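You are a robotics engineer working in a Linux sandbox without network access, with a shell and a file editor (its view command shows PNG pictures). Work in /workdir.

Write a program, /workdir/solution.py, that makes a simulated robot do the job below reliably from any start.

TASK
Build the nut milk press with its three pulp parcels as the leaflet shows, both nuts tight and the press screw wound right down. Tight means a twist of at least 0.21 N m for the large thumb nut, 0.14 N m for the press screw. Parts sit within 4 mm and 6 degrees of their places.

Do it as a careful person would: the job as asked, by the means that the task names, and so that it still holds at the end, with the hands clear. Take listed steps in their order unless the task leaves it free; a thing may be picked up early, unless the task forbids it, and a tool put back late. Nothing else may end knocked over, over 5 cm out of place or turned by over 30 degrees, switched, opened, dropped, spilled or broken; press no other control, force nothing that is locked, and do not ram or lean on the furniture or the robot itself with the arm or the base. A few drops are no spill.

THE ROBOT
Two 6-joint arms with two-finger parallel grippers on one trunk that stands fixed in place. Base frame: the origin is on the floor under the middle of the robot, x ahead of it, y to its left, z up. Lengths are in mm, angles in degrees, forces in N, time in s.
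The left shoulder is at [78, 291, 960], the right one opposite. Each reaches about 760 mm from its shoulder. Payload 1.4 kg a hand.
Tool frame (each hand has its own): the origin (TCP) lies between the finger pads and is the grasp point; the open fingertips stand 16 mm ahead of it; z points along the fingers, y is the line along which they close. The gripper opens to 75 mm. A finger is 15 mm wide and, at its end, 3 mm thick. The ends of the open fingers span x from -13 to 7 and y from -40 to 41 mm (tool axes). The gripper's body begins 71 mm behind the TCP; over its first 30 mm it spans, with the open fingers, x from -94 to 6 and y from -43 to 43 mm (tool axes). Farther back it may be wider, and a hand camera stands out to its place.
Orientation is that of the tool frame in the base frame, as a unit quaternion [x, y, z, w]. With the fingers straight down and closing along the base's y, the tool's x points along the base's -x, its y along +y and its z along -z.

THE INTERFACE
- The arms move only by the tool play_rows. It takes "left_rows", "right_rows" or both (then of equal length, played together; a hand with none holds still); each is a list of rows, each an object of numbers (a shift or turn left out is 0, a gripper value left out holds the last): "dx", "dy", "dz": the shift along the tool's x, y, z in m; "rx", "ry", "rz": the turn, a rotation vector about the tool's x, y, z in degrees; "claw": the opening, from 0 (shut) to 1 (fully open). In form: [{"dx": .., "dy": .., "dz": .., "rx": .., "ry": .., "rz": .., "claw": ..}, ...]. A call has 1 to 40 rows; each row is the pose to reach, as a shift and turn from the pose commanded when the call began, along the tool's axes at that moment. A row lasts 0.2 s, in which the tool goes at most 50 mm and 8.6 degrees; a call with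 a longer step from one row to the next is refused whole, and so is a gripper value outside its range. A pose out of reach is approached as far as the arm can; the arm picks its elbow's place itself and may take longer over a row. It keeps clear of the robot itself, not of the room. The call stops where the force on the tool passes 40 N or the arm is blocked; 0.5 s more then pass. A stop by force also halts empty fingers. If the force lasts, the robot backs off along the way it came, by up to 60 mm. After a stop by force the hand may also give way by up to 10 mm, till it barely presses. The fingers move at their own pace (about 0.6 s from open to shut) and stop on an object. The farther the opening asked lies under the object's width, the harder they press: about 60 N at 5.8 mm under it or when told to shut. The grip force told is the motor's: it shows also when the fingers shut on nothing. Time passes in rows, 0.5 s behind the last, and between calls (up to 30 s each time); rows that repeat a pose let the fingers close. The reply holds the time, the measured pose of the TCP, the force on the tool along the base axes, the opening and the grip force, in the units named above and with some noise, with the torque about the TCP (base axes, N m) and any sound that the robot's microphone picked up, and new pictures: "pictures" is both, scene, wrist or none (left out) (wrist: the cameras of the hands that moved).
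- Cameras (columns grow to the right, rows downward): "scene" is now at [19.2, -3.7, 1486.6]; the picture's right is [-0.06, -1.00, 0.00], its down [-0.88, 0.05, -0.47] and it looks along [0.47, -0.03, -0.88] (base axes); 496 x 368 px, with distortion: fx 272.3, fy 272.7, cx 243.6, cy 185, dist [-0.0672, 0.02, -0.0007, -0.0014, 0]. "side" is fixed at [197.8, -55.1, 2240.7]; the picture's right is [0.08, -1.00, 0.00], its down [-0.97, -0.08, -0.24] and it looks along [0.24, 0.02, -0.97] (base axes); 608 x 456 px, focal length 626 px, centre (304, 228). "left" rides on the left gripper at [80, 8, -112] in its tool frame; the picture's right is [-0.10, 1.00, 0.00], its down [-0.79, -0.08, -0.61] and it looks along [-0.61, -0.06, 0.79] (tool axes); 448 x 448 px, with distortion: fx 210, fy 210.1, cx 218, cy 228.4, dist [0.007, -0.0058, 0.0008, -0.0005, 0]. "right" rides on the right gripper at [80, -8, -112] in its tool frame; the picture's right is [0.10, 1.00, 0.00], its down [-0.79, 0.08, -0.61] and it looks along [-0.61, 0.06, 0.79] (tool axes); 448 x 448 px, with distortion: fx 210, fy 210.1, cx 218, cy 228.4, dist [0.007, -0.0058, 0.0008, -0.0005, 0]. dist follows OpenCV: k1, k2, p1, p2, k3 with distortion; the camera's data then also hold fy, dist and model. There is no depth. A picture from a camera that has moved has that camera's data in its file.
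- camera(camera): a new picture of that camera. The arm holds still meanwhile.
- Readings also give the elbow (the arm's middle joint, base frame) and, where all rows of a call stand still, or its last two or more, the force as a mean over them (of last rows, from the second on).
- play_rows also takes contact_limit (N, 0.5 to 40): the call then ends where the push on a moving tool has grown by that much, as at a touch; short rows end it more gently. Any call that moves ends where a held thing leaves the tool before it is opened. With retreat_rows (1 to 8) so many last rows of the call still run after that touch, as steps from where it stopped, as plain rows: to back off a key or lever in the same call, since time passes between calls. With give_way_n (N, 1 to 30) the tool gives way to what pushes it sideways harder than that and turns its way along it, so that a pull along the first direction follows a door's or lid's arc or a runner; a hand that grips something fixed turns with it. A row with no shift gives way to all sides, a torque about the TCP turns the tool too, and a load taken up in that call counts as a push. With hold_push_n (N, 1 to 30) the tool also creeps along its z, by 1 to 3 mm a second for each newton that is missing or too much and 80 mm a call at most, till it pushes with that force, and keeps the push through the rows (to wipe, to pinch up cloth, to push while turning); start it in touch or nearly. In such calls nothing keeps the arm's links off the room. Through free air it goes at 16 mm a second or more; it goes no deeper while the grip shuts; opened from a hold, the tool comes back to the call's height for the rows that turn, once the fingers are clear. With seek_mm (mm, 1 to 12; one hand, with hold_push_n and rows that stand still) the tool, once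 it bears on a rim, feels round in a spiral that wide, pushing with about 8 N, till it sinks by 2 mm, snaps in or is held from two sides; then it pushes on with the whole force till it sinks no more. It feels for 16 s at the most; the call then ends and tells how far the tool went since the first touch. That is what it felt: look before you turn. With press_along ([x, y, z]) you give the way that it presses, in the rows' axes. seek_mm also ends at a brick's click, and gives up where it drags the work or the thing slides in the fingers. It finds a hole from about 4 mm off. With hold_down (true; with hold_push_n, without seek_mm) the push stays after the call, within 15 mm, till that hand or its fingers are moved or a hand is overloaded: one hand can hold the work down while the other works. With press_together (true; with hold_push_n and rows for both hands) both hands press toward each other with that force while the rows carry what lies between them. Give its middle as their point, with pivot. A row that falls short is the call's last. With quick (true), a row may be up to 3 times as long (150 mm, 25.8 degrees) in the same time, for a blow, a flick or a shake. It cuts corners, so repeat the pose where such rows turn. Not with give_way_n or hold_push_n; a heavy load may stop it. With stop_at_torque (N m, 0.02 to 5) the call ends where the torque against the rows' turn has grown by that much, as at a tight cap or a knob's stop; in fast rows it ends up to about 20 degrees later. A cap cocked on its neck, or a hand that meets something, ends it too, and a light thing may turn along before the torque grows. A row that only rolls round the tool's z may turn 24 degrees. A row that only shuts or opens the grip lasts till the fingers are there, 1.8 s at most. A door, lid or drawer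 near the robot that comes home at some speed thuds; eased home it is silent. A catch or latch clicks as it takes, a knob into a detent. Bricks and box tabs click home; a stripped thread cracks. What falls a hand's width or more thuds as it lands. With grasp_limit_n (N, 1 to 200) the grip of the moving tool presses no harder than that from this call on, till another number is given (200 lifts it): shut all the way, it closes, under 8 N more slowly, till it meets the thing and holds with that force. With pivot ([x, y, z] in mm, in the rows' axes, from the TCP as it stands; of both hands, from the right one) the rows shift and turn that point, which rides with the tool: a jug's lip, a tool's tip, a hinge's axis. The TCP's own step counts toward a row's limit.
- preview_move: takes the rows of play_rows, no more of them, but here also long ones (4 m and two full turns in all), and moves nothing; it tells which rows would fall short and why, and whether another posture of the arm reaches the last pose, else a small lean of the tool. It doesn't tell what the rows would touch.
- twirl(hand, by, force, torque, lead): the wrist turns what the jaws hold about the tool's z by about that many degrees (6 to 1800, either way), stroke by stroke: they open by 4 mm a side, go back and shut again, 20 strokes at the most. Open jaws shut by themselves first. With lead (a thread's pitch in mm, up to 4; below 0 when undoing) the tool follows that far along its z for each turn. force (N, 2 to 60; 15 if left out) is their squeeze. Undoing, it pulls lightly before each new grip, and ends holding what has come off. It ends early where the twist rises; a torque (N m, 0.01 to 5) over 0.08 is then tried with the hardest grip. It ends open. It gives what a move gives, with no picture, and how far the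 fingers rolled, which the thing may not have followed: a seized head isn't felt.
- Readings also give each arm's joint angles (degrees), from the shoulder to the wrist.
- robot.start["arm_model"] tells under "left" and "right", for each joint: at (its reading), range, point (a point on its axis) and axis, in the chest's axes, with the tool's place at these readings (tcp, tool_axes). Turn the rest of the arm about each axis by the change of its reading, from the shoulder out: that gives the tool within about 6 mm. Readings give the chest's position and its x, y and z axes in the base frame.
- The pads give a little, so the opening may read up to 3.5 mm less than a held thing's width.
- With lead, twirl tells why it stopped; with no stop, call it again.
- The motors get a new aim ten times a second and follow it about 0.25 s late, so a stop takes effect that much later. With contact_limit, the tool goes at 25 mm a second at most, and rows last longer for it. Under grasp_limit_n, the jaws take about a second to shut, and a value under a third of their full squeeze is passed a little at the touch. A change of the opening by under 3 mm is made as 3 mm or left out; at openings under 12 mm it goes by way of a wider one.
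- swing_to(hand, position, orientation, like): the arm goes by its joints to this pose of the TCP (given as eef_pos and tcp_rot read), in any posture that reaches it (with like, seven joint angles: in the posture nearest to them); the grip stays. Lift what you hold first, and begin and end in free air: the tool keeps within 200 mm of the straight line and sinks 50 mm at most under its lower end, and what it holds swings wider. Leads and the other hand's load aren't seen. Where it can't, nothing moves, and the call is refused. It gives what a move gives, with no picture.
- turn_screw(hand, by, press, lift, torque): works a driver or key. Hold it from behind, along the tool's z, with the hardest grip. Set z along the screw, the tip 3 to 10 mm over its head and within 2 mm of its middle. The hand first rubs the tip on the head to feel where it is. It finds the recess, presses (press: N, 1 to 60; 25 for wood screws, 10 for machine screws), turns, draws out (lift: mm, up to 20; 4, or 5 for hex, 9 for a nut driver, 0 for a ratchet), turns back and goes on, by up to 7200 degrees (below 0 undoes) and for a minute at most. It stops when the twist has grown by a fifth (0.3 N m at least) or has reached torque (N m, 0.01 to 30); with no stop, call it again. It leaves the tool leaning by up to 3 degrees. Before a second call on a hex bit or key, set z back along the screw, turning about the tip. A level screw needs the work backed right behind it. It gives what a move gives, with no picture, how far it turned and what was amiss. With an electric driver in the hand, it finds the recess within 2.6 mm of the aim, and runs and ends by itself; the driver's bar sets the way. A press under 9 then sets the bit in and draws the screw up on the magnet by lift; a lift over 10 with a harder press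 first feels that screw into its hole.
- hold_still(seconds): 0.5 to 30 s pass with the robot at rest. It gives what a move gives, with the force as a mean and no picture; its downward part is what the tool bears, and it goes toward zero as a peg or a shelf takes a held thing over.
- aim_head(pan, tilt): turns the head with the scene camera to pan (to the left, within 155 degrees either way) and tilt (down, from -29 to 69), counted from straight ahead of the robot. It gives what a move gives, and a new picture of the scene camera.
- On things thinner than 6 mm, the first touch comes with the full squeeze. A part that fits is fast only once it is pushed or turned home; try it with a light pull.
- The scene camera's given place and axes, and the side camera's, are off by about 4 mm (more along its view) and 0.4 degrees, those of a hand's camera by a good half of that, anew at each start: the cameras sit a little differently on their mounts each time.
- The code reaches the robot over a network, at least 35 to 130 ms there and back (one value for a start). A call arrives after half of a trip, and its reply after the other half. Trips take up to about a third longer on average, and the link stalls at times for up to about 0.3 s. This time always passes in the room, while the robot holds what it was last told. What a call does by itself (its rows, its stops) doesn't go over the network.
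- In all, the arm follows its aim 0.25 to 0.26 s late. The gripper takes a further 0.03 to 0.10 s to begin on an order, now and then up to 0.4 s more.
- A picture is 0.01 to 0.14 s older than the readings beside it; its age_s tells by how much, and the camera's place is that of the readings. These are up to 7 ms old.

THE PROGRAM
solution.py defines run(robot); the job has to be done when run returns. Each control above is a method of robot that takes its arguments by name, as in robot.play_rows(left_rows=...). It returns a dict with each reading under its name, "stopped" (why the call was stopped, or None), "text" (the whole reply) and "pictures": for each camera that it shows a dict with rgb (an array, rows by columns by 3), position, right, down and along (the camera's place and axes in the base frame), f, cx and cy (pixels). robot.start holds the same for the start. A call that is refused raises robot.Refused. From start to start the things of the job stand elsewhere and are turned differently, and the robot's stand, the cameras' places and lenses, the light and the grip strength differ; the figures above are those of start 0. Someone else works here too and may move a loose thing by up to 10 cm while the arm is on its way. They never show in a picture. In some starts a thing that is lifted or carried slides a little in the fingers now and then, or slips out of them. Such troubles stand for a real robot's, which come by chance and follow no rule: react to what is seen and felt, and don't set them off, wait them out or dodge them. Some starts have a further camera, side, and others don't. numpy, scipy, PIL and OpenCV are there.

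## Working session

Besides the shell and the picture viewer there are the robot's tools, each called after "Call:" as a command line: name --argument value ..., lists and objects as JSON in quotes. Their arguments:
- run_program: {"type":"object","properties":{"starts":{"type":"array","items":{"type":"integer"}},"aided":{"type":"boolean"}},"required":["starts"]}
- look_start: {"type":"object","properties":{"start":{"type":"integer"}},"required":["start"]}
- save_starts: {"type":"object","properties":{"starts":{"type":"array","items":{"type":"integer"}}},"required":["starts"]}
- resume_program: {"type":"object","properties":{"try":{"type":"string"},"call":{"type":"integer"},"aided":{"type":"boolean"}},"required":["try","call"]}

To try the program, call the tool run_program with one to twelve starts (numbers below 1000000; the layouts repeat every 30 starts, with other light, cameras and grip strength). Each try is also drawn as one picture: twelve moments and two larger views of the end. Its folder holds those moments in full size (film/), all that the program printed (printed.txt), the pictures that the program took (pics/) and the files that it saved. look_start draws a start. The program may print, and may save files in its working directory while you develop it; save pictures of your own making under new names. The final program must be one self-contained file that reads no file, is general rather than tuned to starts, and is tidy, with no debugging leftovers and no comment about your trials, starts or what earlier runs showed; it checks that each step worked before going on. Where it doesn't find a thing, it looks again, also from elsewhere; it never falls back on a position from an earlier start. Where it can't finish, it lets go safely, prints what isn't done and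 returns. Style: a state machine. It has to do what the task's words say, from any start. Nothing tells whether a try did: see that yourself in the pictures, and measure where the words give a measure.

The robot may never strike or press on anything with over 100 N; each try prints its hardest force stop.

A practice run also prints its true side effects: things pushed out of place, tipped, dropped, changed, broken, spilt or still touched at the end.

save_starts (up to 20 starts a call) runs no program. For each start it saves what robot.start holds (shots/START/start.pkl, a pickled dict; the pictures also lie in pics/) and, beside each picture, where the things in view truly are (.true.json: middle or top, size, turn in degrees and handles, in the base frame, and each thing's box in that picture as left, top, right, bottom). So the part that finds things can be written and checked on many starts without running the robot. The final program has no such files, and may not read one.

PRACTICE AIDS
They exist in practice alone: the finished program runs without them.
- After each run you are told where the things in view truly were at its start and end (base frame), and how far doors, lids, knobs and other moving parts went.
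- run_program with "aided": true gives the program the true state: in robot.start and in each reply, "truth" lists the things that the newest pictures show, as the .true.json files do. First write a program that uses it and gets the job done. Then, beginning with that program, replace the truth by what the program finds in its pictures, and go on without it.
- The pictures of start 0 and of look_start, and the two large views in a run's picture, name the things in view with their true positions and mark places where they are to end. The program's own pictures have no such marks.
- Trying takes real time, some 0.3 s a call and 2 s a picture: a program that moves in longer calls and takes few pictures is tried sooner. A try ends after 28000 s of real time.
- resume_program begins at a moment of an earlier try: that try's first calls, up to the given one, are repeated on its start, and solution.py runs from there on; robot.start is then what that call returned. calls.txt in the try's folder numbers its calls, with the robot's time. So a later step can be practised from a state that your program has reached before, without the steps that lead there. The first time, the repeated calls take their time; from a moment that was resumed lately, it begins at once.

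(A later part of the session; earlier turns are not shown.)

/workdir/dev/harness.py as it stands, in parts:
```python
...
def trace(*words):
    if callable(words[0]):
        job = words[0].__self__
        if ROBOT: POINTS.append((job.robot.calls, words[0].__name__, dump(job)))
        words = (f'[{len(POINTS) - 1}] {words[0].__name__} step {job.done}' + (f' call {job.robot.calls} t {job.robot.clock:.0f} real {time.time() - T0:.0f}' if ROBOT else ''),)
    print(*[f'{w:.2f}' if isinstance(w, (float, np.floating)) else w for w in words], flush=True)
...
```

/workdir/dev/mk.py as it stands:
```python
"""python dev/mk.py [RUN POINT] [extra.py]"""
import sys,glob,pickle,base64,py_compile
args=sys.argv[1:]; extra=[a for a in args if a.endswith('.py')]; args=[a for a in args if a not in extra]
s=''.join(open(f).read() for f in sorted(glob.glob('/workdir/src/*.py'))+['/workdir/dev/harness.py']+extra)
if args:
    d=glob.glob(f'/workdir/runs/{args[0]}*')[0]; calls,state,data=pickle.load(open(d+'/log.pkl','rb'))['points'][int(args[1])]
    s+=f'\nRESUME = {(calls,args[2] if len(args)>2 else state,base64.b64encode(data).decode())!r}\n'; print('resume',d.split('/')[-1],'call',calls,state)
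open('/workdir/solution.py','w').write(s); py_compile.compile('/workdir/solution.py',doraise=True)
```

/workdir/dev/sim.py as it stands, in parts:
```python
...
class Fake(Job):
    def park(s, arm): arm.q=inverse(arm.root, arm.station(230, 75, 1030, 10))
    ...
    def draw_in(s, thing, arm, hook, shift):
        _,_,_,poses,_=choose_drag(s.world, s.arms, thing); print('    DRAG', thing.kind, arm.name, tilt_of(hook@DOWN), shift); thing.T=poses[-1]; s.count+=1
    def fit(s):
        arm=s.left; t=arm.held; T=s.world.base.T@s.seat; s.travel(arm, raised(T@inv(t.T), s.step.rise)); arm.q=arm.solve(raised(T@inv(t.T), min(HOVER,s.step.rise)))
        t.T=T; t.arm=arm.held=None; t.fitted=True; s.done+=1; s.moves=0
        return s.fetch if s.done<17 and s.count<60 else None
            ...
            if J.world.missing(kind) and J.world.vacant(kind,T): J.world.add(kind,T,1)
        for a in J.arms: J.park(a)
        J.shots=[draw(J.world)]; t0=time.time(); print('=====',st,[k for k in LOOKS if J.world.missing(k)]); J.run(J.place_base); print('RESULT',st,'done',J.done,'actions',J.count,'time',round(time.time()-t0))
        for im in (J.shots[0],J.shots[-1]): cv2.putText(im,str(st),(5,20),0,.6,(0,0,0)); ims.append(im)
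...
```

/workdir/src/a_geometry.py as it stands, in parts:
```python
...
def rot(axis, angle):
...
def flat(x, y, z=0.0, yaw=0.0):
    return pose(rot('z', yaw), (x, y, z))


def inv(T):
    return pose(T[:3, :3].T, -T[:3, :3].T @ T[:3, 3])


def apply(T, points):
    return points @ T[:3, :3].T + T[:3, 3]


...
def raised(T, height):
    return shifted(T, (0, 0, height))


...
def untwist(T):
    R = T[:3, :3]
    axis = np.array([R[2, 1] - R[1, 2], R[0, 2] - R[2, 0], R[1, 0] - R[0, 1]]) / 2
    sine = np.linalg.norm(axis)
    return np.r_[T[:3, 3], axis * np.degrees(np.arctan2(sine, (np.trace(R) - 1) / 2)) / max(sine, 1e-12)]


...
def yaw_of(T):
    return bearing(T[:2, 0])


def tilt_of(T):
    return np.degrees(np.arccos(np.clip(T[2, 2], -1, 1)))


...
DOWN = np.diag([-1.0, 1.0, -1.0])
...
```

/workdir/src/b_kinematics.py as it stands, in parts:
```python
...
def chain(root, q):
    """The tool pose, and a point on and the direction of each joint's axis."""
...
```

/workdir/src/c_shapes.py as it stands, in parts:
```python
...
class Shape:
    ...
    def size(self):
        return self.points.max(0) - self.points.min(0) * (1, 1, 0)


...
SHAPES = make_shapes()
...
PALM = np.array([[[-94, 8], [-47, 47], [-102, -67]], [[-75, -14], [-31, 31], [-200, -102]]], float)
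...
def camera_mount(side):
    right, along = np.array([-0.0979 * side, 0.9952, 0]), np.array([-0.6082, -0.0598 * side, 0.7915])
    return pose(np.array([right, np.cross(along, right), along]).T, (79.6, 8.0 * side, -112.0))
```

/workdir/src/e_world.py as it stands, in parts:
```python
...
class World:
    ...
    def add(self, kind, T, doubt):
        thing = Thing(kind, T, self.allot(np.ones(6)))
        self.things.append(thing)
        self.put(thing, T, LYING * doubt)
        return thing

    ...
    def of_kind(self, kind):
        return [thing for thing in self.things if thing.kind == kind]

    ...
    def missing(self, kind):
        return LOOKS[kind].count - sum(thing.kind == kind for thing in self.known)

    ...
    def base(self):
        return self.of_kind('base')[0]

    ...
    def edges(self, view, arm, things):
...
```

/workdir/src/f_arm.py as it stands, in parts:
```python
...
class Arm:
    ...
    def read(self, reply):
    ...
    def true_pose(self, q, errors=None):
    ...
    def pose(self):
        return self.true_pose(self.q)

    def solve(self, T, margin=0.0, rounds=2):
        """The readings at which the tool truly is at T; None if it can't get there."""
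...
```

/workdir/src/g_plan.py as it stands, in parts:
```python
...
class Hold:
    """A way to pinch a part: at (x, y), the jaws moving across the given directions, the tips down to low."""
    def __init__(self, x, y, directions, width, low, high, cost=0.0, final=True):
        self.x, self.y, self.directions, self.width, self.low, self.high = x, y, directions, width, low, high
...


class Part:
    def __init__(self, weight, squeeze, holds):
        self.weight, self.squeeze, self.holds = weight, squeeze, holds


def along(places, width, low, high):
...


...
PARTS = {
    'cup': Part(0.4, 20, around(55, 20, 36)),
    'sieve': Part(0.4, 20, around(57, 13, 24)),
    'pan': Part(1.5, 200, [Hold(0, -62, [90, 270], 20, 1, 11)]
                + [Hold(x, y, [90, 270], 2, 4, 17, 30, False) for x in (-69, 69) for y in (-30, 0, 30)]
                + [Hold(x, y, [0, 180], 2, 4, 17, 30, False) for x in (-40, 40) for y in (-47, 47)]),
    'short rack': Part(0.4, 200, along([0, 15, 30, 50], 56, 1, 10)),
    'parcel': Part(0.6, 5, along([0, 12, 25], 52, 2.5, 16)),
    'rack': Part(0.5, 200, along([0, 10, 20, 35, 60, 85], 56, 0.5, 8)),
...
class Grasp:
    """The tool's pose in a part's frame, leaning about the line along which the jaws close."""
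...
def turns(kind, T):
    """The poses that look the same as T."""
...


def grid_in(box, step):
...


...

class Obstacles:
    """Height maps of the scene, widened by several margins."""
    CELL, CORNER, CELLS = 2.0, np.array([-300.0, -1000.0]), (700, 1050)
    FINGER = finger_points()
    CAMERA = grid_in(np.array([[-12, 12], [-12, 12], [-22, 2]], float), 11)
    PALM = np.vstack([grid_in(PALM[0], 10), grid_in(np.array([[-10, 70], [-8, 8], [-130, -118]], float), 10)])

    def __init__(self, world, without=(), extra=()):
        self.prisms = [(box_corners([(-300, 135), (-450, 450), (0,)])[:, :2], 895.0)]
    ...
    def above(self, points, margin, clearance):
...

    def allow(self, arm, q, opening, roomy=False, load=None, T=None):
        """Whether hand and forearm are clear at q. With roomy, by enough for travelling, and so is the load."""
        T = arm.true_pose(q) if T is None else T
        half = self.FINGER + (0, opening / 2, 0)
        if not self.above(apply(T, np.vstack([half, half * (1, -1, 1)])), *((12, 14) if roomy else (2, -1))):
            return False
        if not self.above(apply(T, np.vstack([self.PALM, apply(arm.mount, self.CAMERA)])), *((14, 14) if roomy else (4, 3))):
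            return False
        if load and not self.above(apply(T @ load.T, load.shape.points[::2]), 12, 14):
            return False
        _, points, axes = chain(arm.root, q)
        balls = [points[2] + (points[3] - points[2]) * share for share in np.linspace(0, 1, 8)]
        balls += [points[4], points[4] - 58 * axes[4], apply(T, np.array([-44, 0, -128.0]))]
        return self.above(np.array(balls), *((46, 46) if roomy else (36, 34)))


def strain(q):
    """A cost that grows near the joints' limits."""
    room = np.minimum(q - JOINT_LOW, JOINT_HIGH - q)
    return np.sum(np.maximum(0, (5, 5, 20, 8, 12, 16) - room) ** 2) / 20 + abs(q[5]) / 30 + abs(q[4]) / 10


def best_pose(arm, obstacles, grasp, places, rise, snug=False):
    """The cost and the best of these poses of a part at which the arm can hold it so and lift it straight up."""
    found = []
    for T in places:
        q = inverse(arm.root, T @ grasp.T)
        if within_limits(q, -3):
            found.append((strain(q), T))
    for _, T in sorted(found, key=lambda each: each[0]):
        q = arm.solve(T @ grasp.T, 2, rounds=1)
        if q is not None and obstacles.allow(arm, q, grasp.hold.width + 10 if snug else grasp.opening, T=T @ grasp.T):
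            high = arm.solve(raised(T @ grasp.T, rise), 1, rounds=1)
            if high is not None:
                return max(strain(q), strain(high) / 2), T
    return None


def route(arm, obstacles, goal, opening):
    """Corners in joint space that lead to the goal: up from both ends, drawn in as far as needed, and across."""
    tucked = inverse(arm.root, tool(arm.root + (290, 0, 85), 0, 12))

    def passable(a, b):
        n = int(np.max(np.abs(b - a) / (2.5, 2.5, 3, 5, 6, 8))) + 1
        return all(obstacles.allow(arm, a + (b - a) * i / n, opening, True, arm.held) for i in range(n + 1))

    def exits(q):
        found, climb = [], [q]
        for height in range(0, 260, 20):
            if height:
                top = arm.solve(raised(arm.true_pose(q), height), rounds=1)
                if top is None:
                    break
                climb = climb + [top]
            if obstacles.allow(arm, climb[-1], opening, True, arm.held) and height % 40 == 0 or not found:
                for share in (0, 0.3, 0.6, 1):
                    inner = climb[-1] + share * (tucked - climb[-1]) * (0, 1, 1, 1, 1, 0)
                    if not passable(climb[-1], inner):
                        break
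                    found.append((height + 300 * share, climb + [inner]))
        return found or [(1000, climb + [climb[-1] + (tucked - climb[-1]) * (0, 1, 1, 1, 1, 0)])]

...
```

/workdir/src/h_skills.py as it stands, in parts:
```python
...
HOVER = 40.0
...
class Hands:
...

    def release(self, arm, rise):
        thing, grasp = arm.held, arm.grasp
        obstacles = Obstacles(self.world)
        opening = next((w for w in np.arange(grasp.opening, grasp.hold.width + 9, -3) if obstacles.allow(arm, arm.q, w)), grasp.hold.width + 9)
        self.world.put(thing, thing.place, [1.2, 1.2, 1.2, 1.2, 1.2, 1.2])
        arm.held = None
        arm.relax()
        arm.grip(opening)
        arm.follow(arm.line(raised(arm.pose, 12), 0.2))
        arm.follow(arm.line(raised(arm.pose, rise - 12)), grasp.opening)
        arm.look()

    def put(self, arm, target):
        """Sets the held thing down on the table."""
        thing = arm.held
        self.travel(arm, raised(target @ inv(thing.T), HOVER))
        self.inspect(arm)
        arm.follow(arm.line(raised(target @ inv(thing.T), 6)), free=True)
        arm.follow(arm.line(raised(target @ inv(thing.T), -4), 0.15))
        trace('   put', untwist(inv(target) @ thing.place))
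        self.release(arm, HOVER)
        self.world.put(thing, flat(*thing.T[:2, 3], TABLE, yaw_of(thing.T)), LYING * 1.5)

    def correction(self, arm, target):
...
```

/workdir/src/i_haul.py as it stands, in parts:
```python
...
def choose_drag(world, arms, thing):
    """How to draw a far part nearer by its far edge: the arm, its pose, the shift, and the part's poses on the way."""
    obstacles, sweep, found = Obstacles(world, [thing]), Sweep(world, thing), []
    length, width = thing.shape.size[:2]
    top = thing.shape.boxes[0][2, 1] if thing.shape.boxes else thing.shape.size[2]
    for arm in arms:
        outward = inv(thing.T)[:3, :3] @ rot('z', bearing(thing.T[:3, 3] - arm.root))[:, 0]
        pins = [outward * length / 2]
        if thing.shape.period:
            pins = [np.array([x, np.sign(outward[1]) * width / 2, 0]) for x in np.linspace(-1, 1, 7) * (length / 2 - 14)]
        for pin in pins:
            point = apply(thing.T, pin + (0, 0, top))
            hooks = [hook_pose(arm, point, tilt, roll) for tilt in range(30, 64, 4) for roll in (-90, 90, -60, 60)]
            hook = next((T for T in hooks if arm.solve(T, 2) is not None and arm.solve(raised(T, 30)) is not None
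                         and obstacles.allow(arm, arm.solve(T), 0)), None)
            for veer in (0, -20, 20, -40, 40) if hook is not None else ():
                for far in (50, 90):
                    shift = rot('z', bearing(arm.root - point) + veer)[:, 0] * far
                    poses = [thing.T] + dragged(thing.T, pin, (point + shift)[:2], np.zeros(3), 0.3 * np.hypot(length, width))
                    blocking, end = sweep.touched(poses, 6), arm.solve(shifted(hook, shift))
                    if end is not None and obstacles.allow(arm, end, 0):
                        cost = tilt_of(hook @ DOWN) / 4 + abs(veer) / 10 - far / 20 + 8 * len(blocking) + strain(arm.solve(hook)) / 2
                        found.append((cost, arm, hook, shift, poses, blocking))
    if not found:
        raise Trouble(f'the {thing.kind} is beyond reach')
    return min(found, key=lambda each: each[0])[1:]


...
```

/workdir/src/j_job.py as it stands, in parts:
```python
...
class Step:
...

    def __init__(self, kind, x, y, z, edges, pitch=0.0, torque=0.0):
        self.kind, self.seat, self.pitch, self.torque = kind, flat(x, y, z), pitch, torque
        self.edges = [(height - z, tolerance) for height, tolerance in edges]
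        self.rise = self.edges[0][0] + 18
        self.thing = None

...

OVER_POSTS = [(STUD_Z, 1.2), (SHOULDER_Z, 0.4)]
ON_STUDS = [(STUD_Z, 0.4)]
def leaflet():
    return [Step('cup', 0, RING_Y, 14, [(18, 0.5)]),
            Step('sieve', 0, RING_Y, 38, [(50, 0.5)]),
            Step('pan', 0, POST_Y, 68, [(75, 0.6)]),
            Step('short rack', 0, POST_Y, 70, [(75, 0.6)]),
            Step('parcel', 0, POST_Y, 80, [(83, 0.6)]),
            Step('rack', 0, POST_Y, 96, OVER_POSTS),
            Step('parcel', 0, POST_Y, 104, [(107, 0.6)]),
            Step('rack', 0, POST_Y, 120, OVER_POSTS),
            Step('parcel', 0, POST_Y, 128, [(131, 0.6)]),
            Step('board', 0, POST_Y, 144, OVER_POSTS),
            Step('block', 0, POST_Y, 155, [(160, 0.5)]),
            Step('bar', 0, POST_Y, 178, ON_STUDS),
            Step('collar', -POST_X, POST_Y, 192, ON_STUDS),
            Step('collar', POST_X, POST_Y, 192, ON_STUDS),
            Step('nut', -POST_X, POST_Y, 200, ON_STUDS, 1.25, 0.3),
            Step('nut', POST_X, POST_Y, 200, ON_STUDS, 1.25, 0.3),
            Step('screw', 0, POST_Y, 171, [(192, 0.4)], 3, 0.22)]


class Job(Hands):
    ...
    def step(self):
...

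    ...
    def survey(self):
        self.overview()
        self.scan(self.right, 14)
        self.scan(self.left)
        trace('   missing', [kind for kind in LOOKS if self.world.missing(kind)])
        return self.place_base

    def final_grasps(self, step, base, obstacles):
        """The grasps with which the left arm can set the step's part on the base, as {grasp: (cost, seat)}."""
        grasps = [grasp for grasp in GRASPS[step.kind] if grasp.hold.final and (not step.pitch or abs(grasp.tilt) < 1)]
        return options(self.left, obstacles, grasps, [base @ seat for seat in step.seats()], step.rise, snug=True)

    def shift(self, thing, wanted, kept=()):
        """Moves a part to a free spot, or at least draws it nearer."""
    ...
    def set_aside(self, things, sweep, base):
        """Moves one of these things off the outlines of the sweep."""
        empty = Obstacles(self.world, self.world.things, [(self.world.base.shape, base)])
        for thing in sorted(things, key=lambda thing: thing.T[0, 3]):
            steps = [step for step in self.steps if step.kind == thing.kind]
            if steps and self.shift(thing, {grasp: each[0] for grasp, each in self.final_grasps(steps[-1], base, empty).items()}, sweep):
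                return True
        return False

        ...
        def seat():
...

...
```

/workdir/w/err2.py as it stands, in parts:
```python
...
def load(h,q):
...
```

```bash
cd /workdir && cat > w/clr.py <<'EOF'
exec(open('/workdir/dev/load.py').read())
pts=np.vstack([grid_in(PALM[0],3),grid_in(np.array([[-10, 70], [-8, 8], [-130, -118]], float), 3),apply(camera_mount(1),grid_in(np.array([[-12, 12], [-12, 12], [-22, 2]], float),3)),grid_in(PALM[1],4)])
def clr(kind,z,off,tilt,low):
    h=PARTS[kind].holds[0]; g=Grasp(Hold(off,0,[0],h.width,low,h.high),0,tilt); P=apply(flat(0,0,z)@g.T,pts); d=1e9
    for x in (-97,97):
        r=np.hypot(P[:,0]-x,P[:,1])
        for R,top in ((7,178),(4,212)): d=min(d,np.hypot(np.maximum(r-R,0),np.maximum(P[:,2]-top,0)).min())
    return d
offs=range(-55,56,5)
for kind,z,low in (('short rack',70,3),('parcel',80,2.5),('rack',96,.5),('parcel',104,2.5)):
    print(kind,z); print('    ',' '.join('%3d'%o for o in offs))
    for t in (-38,-30,-22,-15,-8,0,4,8,12,15,18,22,30): print('%4d'%t,' '.join('%3d'%clr(kind,z,o,t,low) for o in offs))
EOF
python w/clr.py
```

```text
short rack 70
     -55 -50 -45 -40 -35 -30 -25 -20 -15 -10  -5   0   5  10  15  20  25  30  35  40  45  50  55
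 -38   0   0   0   0   0   0   0   0   0   0   0   0   0   0   0   0   0   0   0   0   0   0   0
 -30   0   0   0   0   0   0   0   0   0   0   0   0   0   0   0   0   0   0   0   0   0   0   0
 -22   6   7   4   0   0   0   0   0   0   0   0   0   0   0   0   0   0   0   0   0   0   0   0
 -15   4   2   1   0   0   1   0   0   0   0   0   0   0   0   0   0   0   0   0   0   0   0   0
  -8   2   3   1   0   0   0   0   0   0   0   0   0   0   0   0   0   0   0   0   0   0   0   0
   0   0   0   0   0   0   0   0   0   0   0   0   0   0   0   0   0   0   0   0   0   0   0   0
   4   0   0   0   0   0   0   0   0   0   0   0   0   0   0   0   0   0   0   0   0   0   0   0
   8   0   0   0   0   0   0   0   0   0   0   0   0   0   0   0   0   0   0   0   0   0   0   0
  12   0   0   0   0   0   0   0   0   0   0   0   0   0   0   0   0   0   0   0   0   0   0   0
  15   0   0   0   0   0   0   0   0   0   0   0   0   0   0   0   0   0   0   0   0   0   0   0
  18   0   0   0   0   0   0   0   0   0   0   0   0   0   0   0   0   0   0   0   0   0   0   0
  22   0   0   0   0   0   0   0   0   0   0   0   0   0   0   0   0   0   0   0   0   0   0   0
  30   0   0   0   0   0   0   0   0   0   0   0   0   0   0   0   0   0   0   0   0   0   0   0
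parcel 80
     -55 -50 -45 -40 -35 -30 -25 -20 -15 -10  -5   0   5  10  15  20  25  30  35  40  45  50  55
 -38   0   0   0   0   0   0   0   0   0   0   0   0   0   0   0   0   0   0   0   0   0   0   0
 -30   0   0   0   0   0   0   0   0   0   0   0   0   0   0   0   0   0   0   0   0   0   0   0
 -22  16  12   7   2   0   0   0   0   0   0   0   0   0   0   0   0   0   0   0   0   0   0   0
 -15  13  11  10   9   6   1   0   0   0   0   0   0   0   0   0   0   0   0   0   0   0   0   0
  -8  11  12  10   7   5   2   1   1   0   0   0   0   0   0   0   0   0   0   0   0   0   0   0
   0   4   4   4   4   4   3   0   0   0   0   0   0   0   0   0   0   0   0   0   0   0   0   0
   4   2   1   1   1   0   0   0   0   0   0   0   0   0   0   0   0   0   0   0   0   0   0   0
   8   0   0   0   0   0   0   0   0   0   0   0   0   0   0   0   0   0   0   0   0   0   0   0
  12   0   0   0   0   0   0   0   0   0   0   0   0   0   0   0   0   0   0   0   0   0   0   0
  15   0   0   0   0   0   0   0   0   0   0   0   0   0   0   0   0   0   0   0   0   0   0   0
  18   0   0   0   0   0   0   0   0   0   0   0   0   0   0   0   0   0   0   0   0   0   0   0
  22   0   0   0   0   0   0   0   0   0   0   0   0   0   0   0   0   0   0   0   0   0   0   0
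  30   0   0   0   0   0   0   0   0   0   0   0   0   0   0   0   0   0   0   0   0   0   0   0
rack 96
     -55 -50 -45 -40 -35 -30 -25 -20 -15 -10  -5   0   5  10  15  20  25  30  35  40  45  50  55
 -38   0   0   0   0   0   0   0   0   0   0   0   0   0   0   0   0   0   0   0   0   0   0   0
 -30   0   0   0   0   0   0   0   0   0   0   0   0   0   0   0   0   0   0   0   0   0   0   0
 -22  16  11   6   1   0   0   0   0   0   0   0   0   0   0   0   0   0   0   0   0   0   0   0
 -15  26  22  18  13   8   3   0   0   0   0   0   0   0   0   0   0   0   0   0   0   0   0   0
  -8  25  24  22  19  17  15  10   5   0   0   0   0   0   0   0   0   0   0   0   0   0   0   0
   0  18  18  18  18  17  14  11   8   5   3   2   0   0   0   0   0   0   0   0   0   0   0   0
   4  16  15  15  15  14  14  12   9   6   3   0   0   0   0   0   0   0   0   0   0   0   0   0
   8  12  13  12  12  11  10   9   9   7   3   0   0   0   0   0   0   0   0   0   0   0   0   0
  12   4   9  10   9   8   7   6   5   4   3   2   0   0   0   0   0   0   0   0   0   0   0   0
  15   0   4   9   8   6   5   4   3   1   0   0   0   0   0   0   0   0   0   0   0   0   0   0
  18   0   0   3   7   5   4   2   1   0   0   0   0   0   0   0   0   0   0   0   0   0   0   0
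  22   0   0   0   1   4   2   0   0   0   0   0   0   0   0   0   0   0   0   0   0   0   0   0
  30   0   0   0   0   0   0   0   0   0   0   0   0   0   0   0   0   0   0   0   0   0   0   0
parcel 104
     -55 -50 -45 -40 -35 -30 -25 -20 -15 -10  -5   0   5  10  15  20  25  30  35  40  45  50  55
 -38   0   0   0   0   0   0   0   0   0   0   0   0   0   0   0   0   0   0   0   0   0   0   0
 -30   5   2   0   0   0   0   0   0   0   0   0   0   0   0   0   0   0   0   0   0   0   0   0
 -22  18  13   8   4   0   0   0   0   0   0   0   0   0   0   0   0   0   0   0   0   0   0   0
 -15  29  24  19  14   9   4   0   0   0   0   0   0   0   0   0   0   0   0   0   0   0   0   0
  -8  35  33  30  25  20  15  10   5   0   0   0   0   0   0   0   0   0   0   0   0   0   0   0
   0  27  28  28  28  25  22  19  16  14  10   5   0   0   0   0   0   0   0   0   0   0   0   0
   4  21  25  25  24  24  23  20  16  13  10   7   6   1   0   0   0   0   0   0   0   0   0   0
   8  14  19  22  21  21  20  19  17  14  10   7   3   0   0   0   0   0   0   0   0   0   0   0
  12   7  12  17  19  18  17  16  15  14  11   7   4   0   0   0   0   0   0   0   0   0   0   0
  15   2   6  11  16  16  15  13  12  11   9   8   4   0   0   0   0   0   0   0   0   0   0   0
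  18   0   1   6  10  14  13  11  10   8   7   5   3   2   0   0   0   0   0   0   0   0   0   0
  22   0   0   0   3   8  11   9   7   5   3   1   0   0   0   0   0   0   0   0   0   0   0   1
  30   0   0   0   0   0   0   4   3   1   0   0   0   0   0   0   0   0   0   0   0   0   0   0
```

```bash
cd /workdir && cat > dev/ed.py <<'EOF'
def sub(path, old, new):
    path='/workdir/'+path; s=open(path).read(); assert s.count(old)==1,(path,old[:60],s.count(old)); open(path,'w').write(s.replace(old,new))
def cut(path, a, b, new):
    path='/workdir/'+path; s=open(path).read(); i=s.index(a); j=s.index(b,i+1) if b else len(s); open(path,'w').write(s[:i]+new+s[j:])
EOF
python - <<'EOF'
exec(open('/workdir/dev/ed.py').read())
cut('src/g_plan.py','    def allow(self','def strain','''    def allow(self, arm, q, opening, margins=TIGHT, load=None, T=None):
        """Whether fingers, hand, forearm and load are clear at q."""
        T = arm.true_pose(q) if T is None else T
        half = self.FINGER + (0, opening / 2, 0)
        if not self.above(apply(T, np.vstack([half, half * (1, -1, 1)])), *margins[0]):
            return False
        if not self.above(apply(T, np.vstack([self.PALM, apply(arm.mount, self.CAMERA)])), *margins[1]):
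            return False
        if load and not self.above(apply(T @ load.T, load.shape.points[::2]), *margins[0]):
            return False
        _, points, axes = chain(arm.root, q)
        balls = [points[2] + (points[3] - points[2]) * share for share in np.linspace(0, 1, 8)]
        balls += [points[4], points[4] - 58 * axes[4], apply(T, np.array([-44, 0, -128.0]))]
        return self.above(np.array(balls), *margins[2])


''')
sub('src/g_plan.py','class Obstacles:','''# Room to keep beside and under the fingers, the hand and the axis of the arm.
TIGHT = (2, -1), (4, 3), (36, 34)
EASY = (2, -1), (12, 8), (36, 34)
ROOMY = (12, 14), (14, 14), (46, 46)


class Obstacles:''')
sub('src/g_plan.py','opening, True, arm.held) for i','opening, ROOMY, arm.held) for i')
sub('src/g_plan.py','opening, True, arm.held) and height','opening, ROOMY, arm.held) and height')
cut('src/g_plan.py','    for _, T in sorted(found, key=lambda each: each[0]):\n        q = arm.solve','def route','''    opening, best = grasp.hold.width + 10 if snug else grasp.opening, None
    for _, T in sorted(found, key=lambda each: each[0]):
        q, high = (arm.solve(raised(T @ grasp.T, height), 1.5, rounds=1) for height in (0, rise))
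        if q is not None and high is not None:
            cost = max(strain(q), strain(high) / 2)
            if obstacles.allow(arm, q, opening, EASY, T=T @ grasp.T):
                return cost, T
            if not best and obstacles.allow(arm, q, opening, T=T @ grasp.T):
                best = cost + 25, T
    return best


''')
sub('src/g_plan.py',"along([0, 15, 30, 50], 56, 1, 10)","along([0, 15, 22, 30, 50], 56, 2, 10)")
sub('src/g_plan.py',"along([0, 12, 25], 52, 2.5, 16)","along([0, 10, 18, 25], 52, 2.5, 16)")
cut('src/j_job.py','    def __init__(self, kind, x','OVER_POSTS','''    def __init__(self, kind, x, y, z, edges, lean=0.0, pitch=0.0, torque=0.0):
        self.kind, self.seat, self.lean, self.pitch, self.torque = kind, flat(x, y, z), lean, pitch, torque
        self.edges = [(height - z, tolerance) for height, tolerance in edges]
        self.rise = self.edges[0][0] + 18
        self.thing = None

    def seats(self, base):
        """The poses in which the part may be let go. Deep between the posts it leans, for the camera to pass them."""
        away = np.sign(base[0, 1])
        edge = flat(0, -away * SHAPES[self.kind].size[1] / 2)
        T = base @ self.seat @ edge @ pose(rot('x', away * self.lean), 0) @ inv(edge)
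        return [T] if self.kind == 'pan' else turns(self.kind, T)


''')
sub('src/j_job.py',"70, [(75, 0.6)])","70, [(75, 0.6)], lean=10)")
sub('src/j_job.py',"80, [(83, 0.6)])","80, [(83, 0.6)], lean=10)")
s=open('/workdir/src/j_job.py').read().replace("ON_STUDS, 1.25, 0.3)","ON_STUDS, pitch=1.25, torque=0.3)").replace("0.4)], 3, 0.22)","0.4)], pitch=3, torque=0.22)").replace("[base @ seat for seat in step.seats()]","step.seats(base)");open('/workdir/src/j_job.py','w').write(s)
EOF
(python dev/sim.py 33 35 38 39 40 45 > w/sim1.txt 2>&1 & python dev/sim.py 46 47 48 50 55 57 > w/sim2.txt 2>&1; wait); sed -n '/pan best/,/RESULT/p' w/sim1.txt | head -48; grep -h -E "RESULT|TROUBLE|Error|====" w/sim[12].txt
```

```text
   fetch pan best 0.03 plan None
   shift pan right 34.54 tilt 15 0 -62 [ 655.3 -175.6] -90.46 [380. -15.] -45.00
   fetch pan best 0.03 plan 3.10
   take tilt 0 0 -62 [380. -15.] -45.00
   fetch short rack best 10.44 plan None
   shift short rack right 20.52 tilt 0 0 0 [ 428.6 -383.3] 8.67 [350. -30.] 90.00
   fetch short rack best 10.44 plan 11.74
   take tilt 0 -15 0 [350. -30.] -90.00
TROUBLE no grasp for setting the parcel in
RESULT 33 done 4 actions 14 time 32
   fetch pan best 0.25 plan 33.27
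   shift pan left 50.77 tilt 38 0 -62 [617.5 -66.7] -96.95 [560. 450.] -150.00
   fetch pan best 0.25 plan 2.91
   take tilt 0 0 -62 [560. 450.] -150.00
   fetch short rack best 22.12 plan None
Traceback (most recent call last):
  File "/workdir/dev/sim.py", line 43, in <module>
    J.shots=[draw(J.world)]; t0=time.time(); print('=====',st,[k for k in LOOKS if J.world.missing(k)]); J.run(J.place_base); print('RESULT',st,'done',J.done,'actions',J.count,'time',round(time.time()-t0))
===== 33 []
TROUBLE no grasp for setting the parcel in
RESULT 33 done 4 actions 14 time 32
===== 35 ['holder']
    J.shots=[draw(J.world)]; t0=time.time(); print('=====',st,[k for k in LOOKS if J.world.missing(k)]); J.run(J.place_base); print('RESULT',st,'done',J.done,'actions',J.count,'time',round(time.time()-t0))
ValueError: matmul: Input operand 1 has a mismatch in its core dimension 0, with gufunc signature (n?,k),(k,m?)->(n?,m?) (size 3 is different from 4)
===== 46 ['holder']
    J.shots=[draw(J.world)]; t0=time.time(); print('=====',st,[k for k in LOOKS if J.world.missing(k)]); J.run(J.place_base); print('RESULT',st,'done',J.done,'actions',J.count,'time',round(time.time()-t0))
ValueError: matmul: Input operand 1 has a mismatch in its core dimension 0, with gufunc signature (n?,k),(k,m?)->(n?,m?) (size 3 is different from 4)
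```

```bash
cd /workdir && python - <<'EOF'
exec(open('/workdir/dev/ed.py').read())
sub('src/i_haul.py',"cost = tilt_of(hook @ DOWN) / 4 +","cost = (180 - tilt_of(hook)) / 4 +")
sub('dev/sim.py',"tilt_of(hook@DOWN)","180-tilt_of(hook)")
sub('dev/sim.py',"t.T=T; t.arm=arm.held=None; t.fitted","t.T=s.world.base.T@s.step.seat; t.arm=arm.held=None; t.fitted")
sub('dev/sim.py',"        for a in J.arms: J.park(a)\n","        if J.world.missing('holder'): J.world.add('holder',J.world.of_kind('screw')[0].T,1)\n        for a in J.arms: J.park(a)\n")
sub('src/j_job.py',"            if steps and self.shift(","            if steps and thing.kind != 'screw' and self.shift(")
EOF
(python dev/sim.py 33 35 38 39 40 45 > w/sim1.txt 2>&1 & python dev/sim.py 46 47 48 50 55 57 > w/sim2.txt 2>&1; wait); sed -n '/short rack best/,/RESULT/p' w/sim1.txt | head -40 | grep -v "fetch"; grep -h -E "RESULT|TROUBLE|Error|====|DRAG" w/sim[12].txt
```

```text
   shift short rack right 20.52 tilt 0 0 0 [ 428.6 -383.3] 8.67 [350. -30.] 90.00
   take tilt 0 -15 0 [350. -30.] -90.00
   shift parcel right 16.15 tilt 0 0 0 [ 473.  -132.7] -6.13 [350. -15.] 90.00
   take tilt 0 -18 0 [350. -15.] -90.00
   take tilt 8 -20 0 [410. 660.] 15.00
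   shift parcel right 17.83 tilt 0 0 0 [ 497.6 -211.6] -1.19 [350. -15.] 90.00
   take tilt 0 -18 0 [350. -15.] -90.00
   take tilt 8 0 0 [545. 120.] 60.00
   shift parcel right 14.60 tilt 0 0 0 [ 507.6 -295.8] -0.17 [350. -15.] 90.00
   take tilt 8 0 0 [350. -15.] -90.00
   take tilt 30 0 0 [605. 570.] 15.00
   take tilt 0 0 0 [335. 105.] -30.00
   take tilt 0 0 0 [425. 570.] 30.00
   shift collar right 26.83 tilt 30 0 0 [ 678. -295.] -3.00 [380.  15.] 45.00
   take tilt 0 0 0 [380.  15.] -45.00
    DRAG collar right 54.0 [-89.3 -11.2   0. ]
   shift collar right 28.60 tilt 38 0 0 [ 677.7 -222.2] 2.00 [380.  15.] 45.00
   take tilt 0 0 0 [380.  15.] -45.00
   shift nut right 6.40 tilt 0 0 0 [ 387.  -238.3] 15.00 [335. -30.] 45.00
   take tilt 0 0 0 [335. -30.] -45.00
===== 33 []
    DRAG collar right 54.0 [-89.3 -11.2   0. ]
RESULT 33 done 17 actions 35 time 50
===== 35 []
    DRAG short rack right 54.0 [-88.1 -18.2   0. ]
RESULT 35 done 17 actions 29 time 46
===== 38 []
RESULT 38 done 17 actions 29 time 30
===== 39 []
RESULT 39 done 17 actions 28 time 38
===== 40 []
RESULT 40 done 17 actions 27 time 48
===== 45 []
RESULT 45 done 0 actions 60 time 61
===== 46 []
    DRAG short rack right 30.0 [-88.7 -15.1   0. ]
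TROUBLE the rack is beyond reach
RESULT 46 done 7 actions 15 time 32
===== 47 []
RESULT 47 done 17 actions 27 time 45
===== 48 []
    DRAG board left 58.0 [-89.3 -10.8   0. ]
RESULT 48 done 17 actions 30 time 41
===== 50 []
    DRAG short rack right 38.0 [-90.    2.4   0. ]
RESULT 50 done 17 actions 31 time 40
===== 55 []
    DRAG short rack right 41.99999999999997 [-89.8  -5.7   0. ]
RESULT 55 done 17 actions 32 time 50
===== 57 []
    DRAG short rack right 46.0 [-89.9  -4.2   0. ]
TROUBLE the rack is beyond reach
RESULT 57 done 7 actions 16 time 33
```

```bash
cd /workdir && python - <<'EOF'
exec(open('/workdir/dev/ed.py').read())
sub('src/j_job.py',"        trace('   missing', [kind for kind in LOOKS if self.world.missing(kind)])\n","""        trace('   missing', [kind for kind in LOOKS if self.world.missing(kind)])
        if self.world.missing('holder') and not self.world.missing('screw'):
            self.world.add('holder', self.world.of_kind('screw')[0].T, 1)
""")
sub('src/j_job.py',"""        self.release(arm, HOVER)
        trace('   left', thing.quality, untwist(inv(seat()) @ thing.place))
""","""        self.release(arm, HOVER, self.world.base.T @ step.seat)
        trace('   left', thing.quality, untwist(inv(self.world.base.T @ step.seat) @ thing.place))
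""")
sub('src/h_skills.py',"    def release(self, arm, rise):\n","    def release(self, arm, rise, ground):\n        \"\"\"Lets the held thing go onto the level surface that passes through the pose ground.\"\"\"\n")
sub('src/h_skills.py',"        self.world.put(thing, thing.place, [1.2, 1.2, 1.2, 1.2, 1.2, 1.2])\n","        local = inv(ground) @ thing.place\n        self.world.put(thing, ground @ flat(*local[:2, 3], 0, yaw_of(local)), [1.2, 1.2, 1.2, 1.2, 1.2, 1.2])\n")
sub('src/h_skills.py',"        self.release(arm, HOVER)\n","        self.release(arm, HOVER, target)\n")
EOF
python dev/mk.py
```

```text
(no output)
```

Call:
run_program --starts '[2,38,39]'

```text
start 2: the program ran to its end; ended at 82 s after 40 calls; force stops 0; side effects: none; picture: runs/013_start2/film.png
truly, at the start (base frame, mm): press base middle [437.0, 300.0, 846.0], turned -99.0 degrees; catch cup middle [256.0, 125.0, 758.0], turned 0.0 degrees; brass sieve middle [227.0, 7.0, 752.0], turned -123.0 degrees; drip pan middle [538.0, 78.0, 748.0], turned -90.0 degrees; short drain rack middle [706.0, 18.0, 745.0], turned 17.0 degrees; pulp parcel middle [362.0, 115.0, 748.0], turned 13.0 degrees; long press rack middle [381.0, 622.0, 744.0], turned 93.0 degrees; pulp parcel middle [385.0, 32.0, 748.0], turned 2.0 degrees; long press rack middle [463.0, 566.0, 744.0], turned -89.0 degrees; pulp parcel middle [326.0, -162.0, 748.0], turned -92.0 degrees; pressing board middle [566.0, 580.0, 748.0], turned 86.0 degrees; red thrust block middle [192.0, 518.0, 748.0], turned -39.0 degrees; green cross bar middle [281.0, 640.0, 747.0], turned 95.0 degrees; steel collar middle [455.0, -86.0, 744.0], turned 77.0 degrees; steel collar middle [394.0, -63.0, 744.0], turned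 132.0 degrees; large thumb nut middle [299.0, -14.0, 747.0], turned -95.0 degrees
truly, at the end (base frame, mm): press base middle [423.0, 307.0, 846.0], turned -88.0 degrees; catch cup middle [256.0, 125.0, 758.0], turned 0.0 degrees; brass sieve middle [227.0, 7.0, 752.0], turned -123.0 degrees; drip pan middle [538.0, 78.0, 748.0], turned -90.0 degrees; short drain rack middle [706.0, 18.0, 745.0], turned 17.0 degrees; pulp parcel middle [362.0, 115.0, 748.0], turned 13.0 degrees; long press rack middle [381.0, 622.0, 744.0], turned 93.0 degrees; pulp parcel middle [385.0, 32.0, 748.0], turned 2.0 degrees; long press rack middle [463.0, 566.0, 744.0], turned -89.0 degrees; pulp parcel middle [326.0, -162.0, 748.0], turned -92.0 degrees; pressing board middle [566.0, 580.0, 748.0], turned 86.0 degrees; red thrust block middle [192.0, 518.0, 748.0], turned -39.0 degrees; green cross bar middle [281.0, 640.0, 747.0], turned 95.0 degrees; steel collar middle [455.0, -86.0, 744.0], turned 77.0 degrees; steel collar middle [394.0, -63.0, 744.0], turned 132.0 degrees; large thumb nut middle [299.0, -14.0, 747.0], turned -95.0 degrees
[0] wake step 0 call 0 t 0 real 0
[1] survey step 0 call 2 t 3 real 1
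   missing []
[2] place_base step 0 call 30 t 60 real 65
   base [443. 305.] -98.06 3.81
   plan [(0, [array([405., 397.])]), (1, [array([405., 203.])])] [372.8 298.7] -87.48 ['screw', 'holder']
   post 110 55 0.76 14.80
     pull 5.00 50 36.07 [447.6 401.1] 118.48 14.80 [20.6, 3.8, -9.5]
     pull 7.09 42.82 21.20 [426.1 403.8] 130.35 14.80 [15.2, 2.6, -2.3]
     pull 10.33 22.15 6.21 [420.4 401.1] 125.85 14.80 [21.7, 7.8, -5.2]
Trouble: the left arm was stopped: stopped in row 4 (left hand): the held thing left the tool; the commanded pose is now the measured one
[3] recover step 0 call 40 t 82 real 81

start 38: the program ran to its end; ended at 127 s after 65 calls; force stops 0; side effects: press rack0 is still touched; picture: runs/013_start38/film.png
truly, at the start (base frame, mm): press base middle [574.0, 53.0, 846.0], turned 83.0 degrees; catch cup middle [374.0, -148.0, 758.0], turned 106.0 degrees; brass sieve middle [386.0, -54.0, 752.0], turned -95.0 degrees; drip pan middle [633.0, -199.0, 748.0], turned -88.0 degrees; short drain rack middle [749.0, -372.0, 745.0], turned -171.0 degrees; pulp parcel middle [484.0, -141.0, 748.0], turned -5.0 degrees; long press rack middle [481.0, 343.0, 744.0], turned -88.0 degrees; pulp parcel middle [480.0, -235.0, 748.0], turned -1.0 degrees; long press rack middle [575.0, 322.0, 744.0], turned -89.0 degrees; pulp parcel middle [559.0, -345.0, 748.0], turned 94.0 degrees; pressing board middle [664.0, 380.0, 748.0], turned -87.0 degrees; red thrust block middle [402.0, 16.0, 748.0], turned -93.0 degrees; green cross bar middle [378.0, 398.0, 747.0], turned -87.0 degrees; steel collar middle [339.0, -273.0, 744.0], turned 140.0 degrees; steel collar middle [749.0, -280.0, 744.0], turned -58.0 degrees; large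 thumb nut middle [393.0, -276.0, 747.0], turned -67.0 degrees
truly, at the end (base frame, mm): press base middle [574.0, 53.0, 846.0], turned 83.0 degrees; catch cup middle [374.0, -148.0, 758.0], turned 106.0 degrees; brass sieve middle [386.0, -54.0, 752.0], turned -95.0 degrees; drip pan middle [633.0, -199.0, 748.0], turned -88.0 degrees; short drain rack middle [749.0, -372.0, 745.0], turned -171.0 degrees; pulp parcel middle [484.0, -141.0, 748.0], turned -5.0 degrees; long press rack middle [434.0, 667.0, 770.0], turned 179.0 degrees; pulp parcel middle [480.0, -235.0, 748.0], turned -1.0 degrees; long press rack middle [575.0, 322.0, 744.0], turned -89.0 degrees; pulp parcel middle [559.0, -345.0, 748.0], turned 94.0 degrees; pressing board middle [664.0, 380.0, 748.0], turned -87.0 degrees; red thrust block middle [402.0, 16.0, 748.0], turned -93.0 degrees; green cross bar middle [328.0, -5.0, 747.0], turned 90.0 degrees; steel collar middle [339.0, -273.0, 744.0], turned 140.0 degrees; steel collar middle [749.0, -280.0, 744.0], turned -58.0 degrees; large thumb nut middle [393.0, -276.0, 747.0], turned -67.0 degrees
[0] wake step 0 call 0 t 0 real 0
[1] survey step 0 call 2 t 2 real 1
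   missing []
[2] place_base step 0 call 30 t 61 real 65
   base [568.5  54.5] 82.77 10.94
   plan [(1, [array([552.9, 381.9]), array([331.7, 533.7])])] [396.8 456.6] 114.07 ['bar', 'board', 'rack', 'rack']
   shift bar left 34.47 tilt 0 0 0 [372. 399.] 92.90 [320.   0.] -90.00
   confirm bar 0.83 False (np.float64(0.0), np.float64(2.4148365394514667e-06))
   at grasp [-0.3 -0.   0.4 -0.3 -0.   0. ]
   closed 33.80 52.90
   lifted 0.82 [ 0.7  0.1 -0.3  0.4 -0.8 -0. ] z 35.60
   put [ 2.7  2.   1.9  0.4 -0.5  0. ]
[3] place_base step 0 call 51 t 99 real 97
   base [570.1  54.5] 82.99 11.03
   plan [(1, [array([554.2, 381.9]), array([331.7, 533.7])])] [397.1 456.8] 114.27 ['board', 'rack', 'rack']
   shift rack left 57.01 tilt 15 0 0 [475.3 344.6] 92.37 [425. 675.] 0.00
   confirm rack 0.79 False (np.float64(0.0), np.float64(3.1945284701301985e-06))
   at grasp [-0.7  1.3 -1.2 -0.2 -0.1 -0.1]
   closed 55.00 53.20
   lifted 0.75 [ 0.   0.   0.6  0.2  0.  -0.2] z 36.75
Trouble: the left arm was stopped: stopped in row 5 (left hand): the arm was blocked; the commanded pose is now the measured one
[4] recover step 0 call 65 t 127 real 119

start 39: the program ran to its end; ended at 144 s after 81 calls; force stops 0; side effects: none; picture: runs/013_start39/film.png
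truly, at the start (base frame, mm): press base middle [510.0, 203.0, 846.0], turned -92.0 degrees; catch cup middle [356.0, 170.0, 758.0], turned -90.0 degrees; brass sieve middle [361.0, -253.0, 752.0], turned 117.0 degrees; drip pan middle [659.0, -44.0, 748.0], turned -69.0 degrees; short drain rack middle [671.0, -201.0, 745.0], turned 173.0 degrees; pulp parcel middle [401.0, 21.0, 748.0], turned 11.0 degrees; long press rack middle [277.0, 257.0, 744.0], turned 95.0 degrees; pulp parcel middle [413.0, -88.0, 748.0], turned 10.0 degrees; long press rack middle [513.0, 465.0, 744.0], turned -90.0 degrees; pulp parcel middle [493.0, -202.0, 748.0], turned -89.0 degrees; pressing board middle [598.0, 460.0, 748.0], turned -90.0 degrees; red thrust block middle [341.0, 104.0, 748.0], turned -10.0 degrees; green cross bar middle [372.0, 561.0, 747.0], turned 134.0 degrees; steel collar middle [427.0, -174.0, 744.0], turned 143.0 degrees; steel collar middle [381.0, -178.0, 744.0], turned -88.0 degrees; large thumb nut middle [312.0, -25.0, 747.0], turned -22.0 degrees
truly, at the end (base frame, mm): press base middle [510.0, 203.0, 846.0], turned -92.0 degrees; catch cup middle [356.0, 170.0, 758.0], turned -90.0 degrees; brass sieve middle [361.0, -253.0, 752.0], turned 117.0 degrees; drip pan middle [659.0, -44.0, 748.0], turned -69.0 degrees; short drain rack middle [671.0, -201.0, 745.0], turned 173.0 degrees; pulp parcel middle [401.0, 21.0, 748.0], turned 11.0 degrees; long press rack middle [271.0, 162.0, 744.0], turned 90.0 degrees; pulp parcel middle [413.0, -88.0, 748.0], turned 10.0 degrees; long press rack middle [513.0, 465.0, 744.0], turned -90.0 degrees; pulp parcel middle [493.0, -202.0, 748.0], turned -89.0 degrees; pressing board middle [598.0, 460.0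, 748.0], turned -90.0 degrees; red thrust block middle [341.0, 104.0, 748.0], turned -10.0 degrees; green cross bar middle [376.0, 682.0, 747.0], turned 150.0 degrees; steel collar middle [427.0, -174.0, 744.0], turned 143.0 degrees; steel collar middle [381.0, -178.0, 744.0], turned -88.0 degrees; large thumb nut middle [312.0, -25.0, 747.0], turned -22.0 degrees
[0] wake step 0 call 0 t 0 real 0
[1] survey step 0 call 2 t 2 real 1
   missing ['holder']
[2] place_base step 0 call 30 t 60 real 72
   base [514.2 207.2] -91.96 7.82
   plan [(0, [array([545.5, 455.2]), array([310.3, 556.5])]), (1, [array([407.3, 388.5])])] [329.1 452.3] -55.31 ['rack', 'rack', 'board', 'bar']
   shift rack left 33.54 tilt 0 0 0 [280.7 259.7] -84.71 [275. 165.] -90.00
   confirm rack 0.79 False (np.float64(0.0), np.float64(3.6222548091772e-06))
   at grasp [ 1.2 -4.  -1.3  0.9  0.3  0. ]
   closed 54.90 56.70
   lifted 0.72 [ 0.8 -0.1 -0.2  1.3  0.   0.1] z 41.51
   put [-1.  -0.5  3.3 -0.1  0.2  0.2]
[3] place_base step 0 call 51 t 97 real 107
   base [515.  206.6] -91.98 7.87
   plan [(0, [array([546.3, 454.9]), array([310.3, 556.5])]), (1, [array([407.3, 388.5])])] [329.  452.3] -55.27 ['rack', 'board', 'bar']
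   shift bar left 21.36 tilt 0 0 0 [375.5 564.8] -45.21 [380. 690.] -30.00
   confirm bar 0.83 False (np.float64(0.0), np.float64(0.0))
   at grasp [-0.3  0.4 -2.7 -0.2 -0.4 -0.1]
   closed 33.80 57.00
   lifted 0.82 [ 0.9 -0.1  0.3  0.5 -0.7  0. ] z 31.36
   put [-1.5 -0.1  2.2 -0.1 -0.  -0. ]
[4] place_base step 0 call 72 t 127 real 131
   base [515.  206.7] -92.02 7.87
   plan [(0, [array([546.5, 454.9]), array([310.3, 556.5])]), (1, [array([407.3, 388.5])])] [329.  452.3] -55.27 ['rack', 'board']
   shift board left 281.53 tilt 30 0 0 [602.8 465. ] -89.98 [425. 765.] -30.00
   confirm board 0.80 False (np.float64(0.0), np.float64(0.0))
   at grasp [-5.4  0.5 -3.9 -0.1 -0.7  0.2]
   closed 0.00 43.90
Trouble: the jaws missed the board
[5] recover step 0 call 81 t 144 real 147
```

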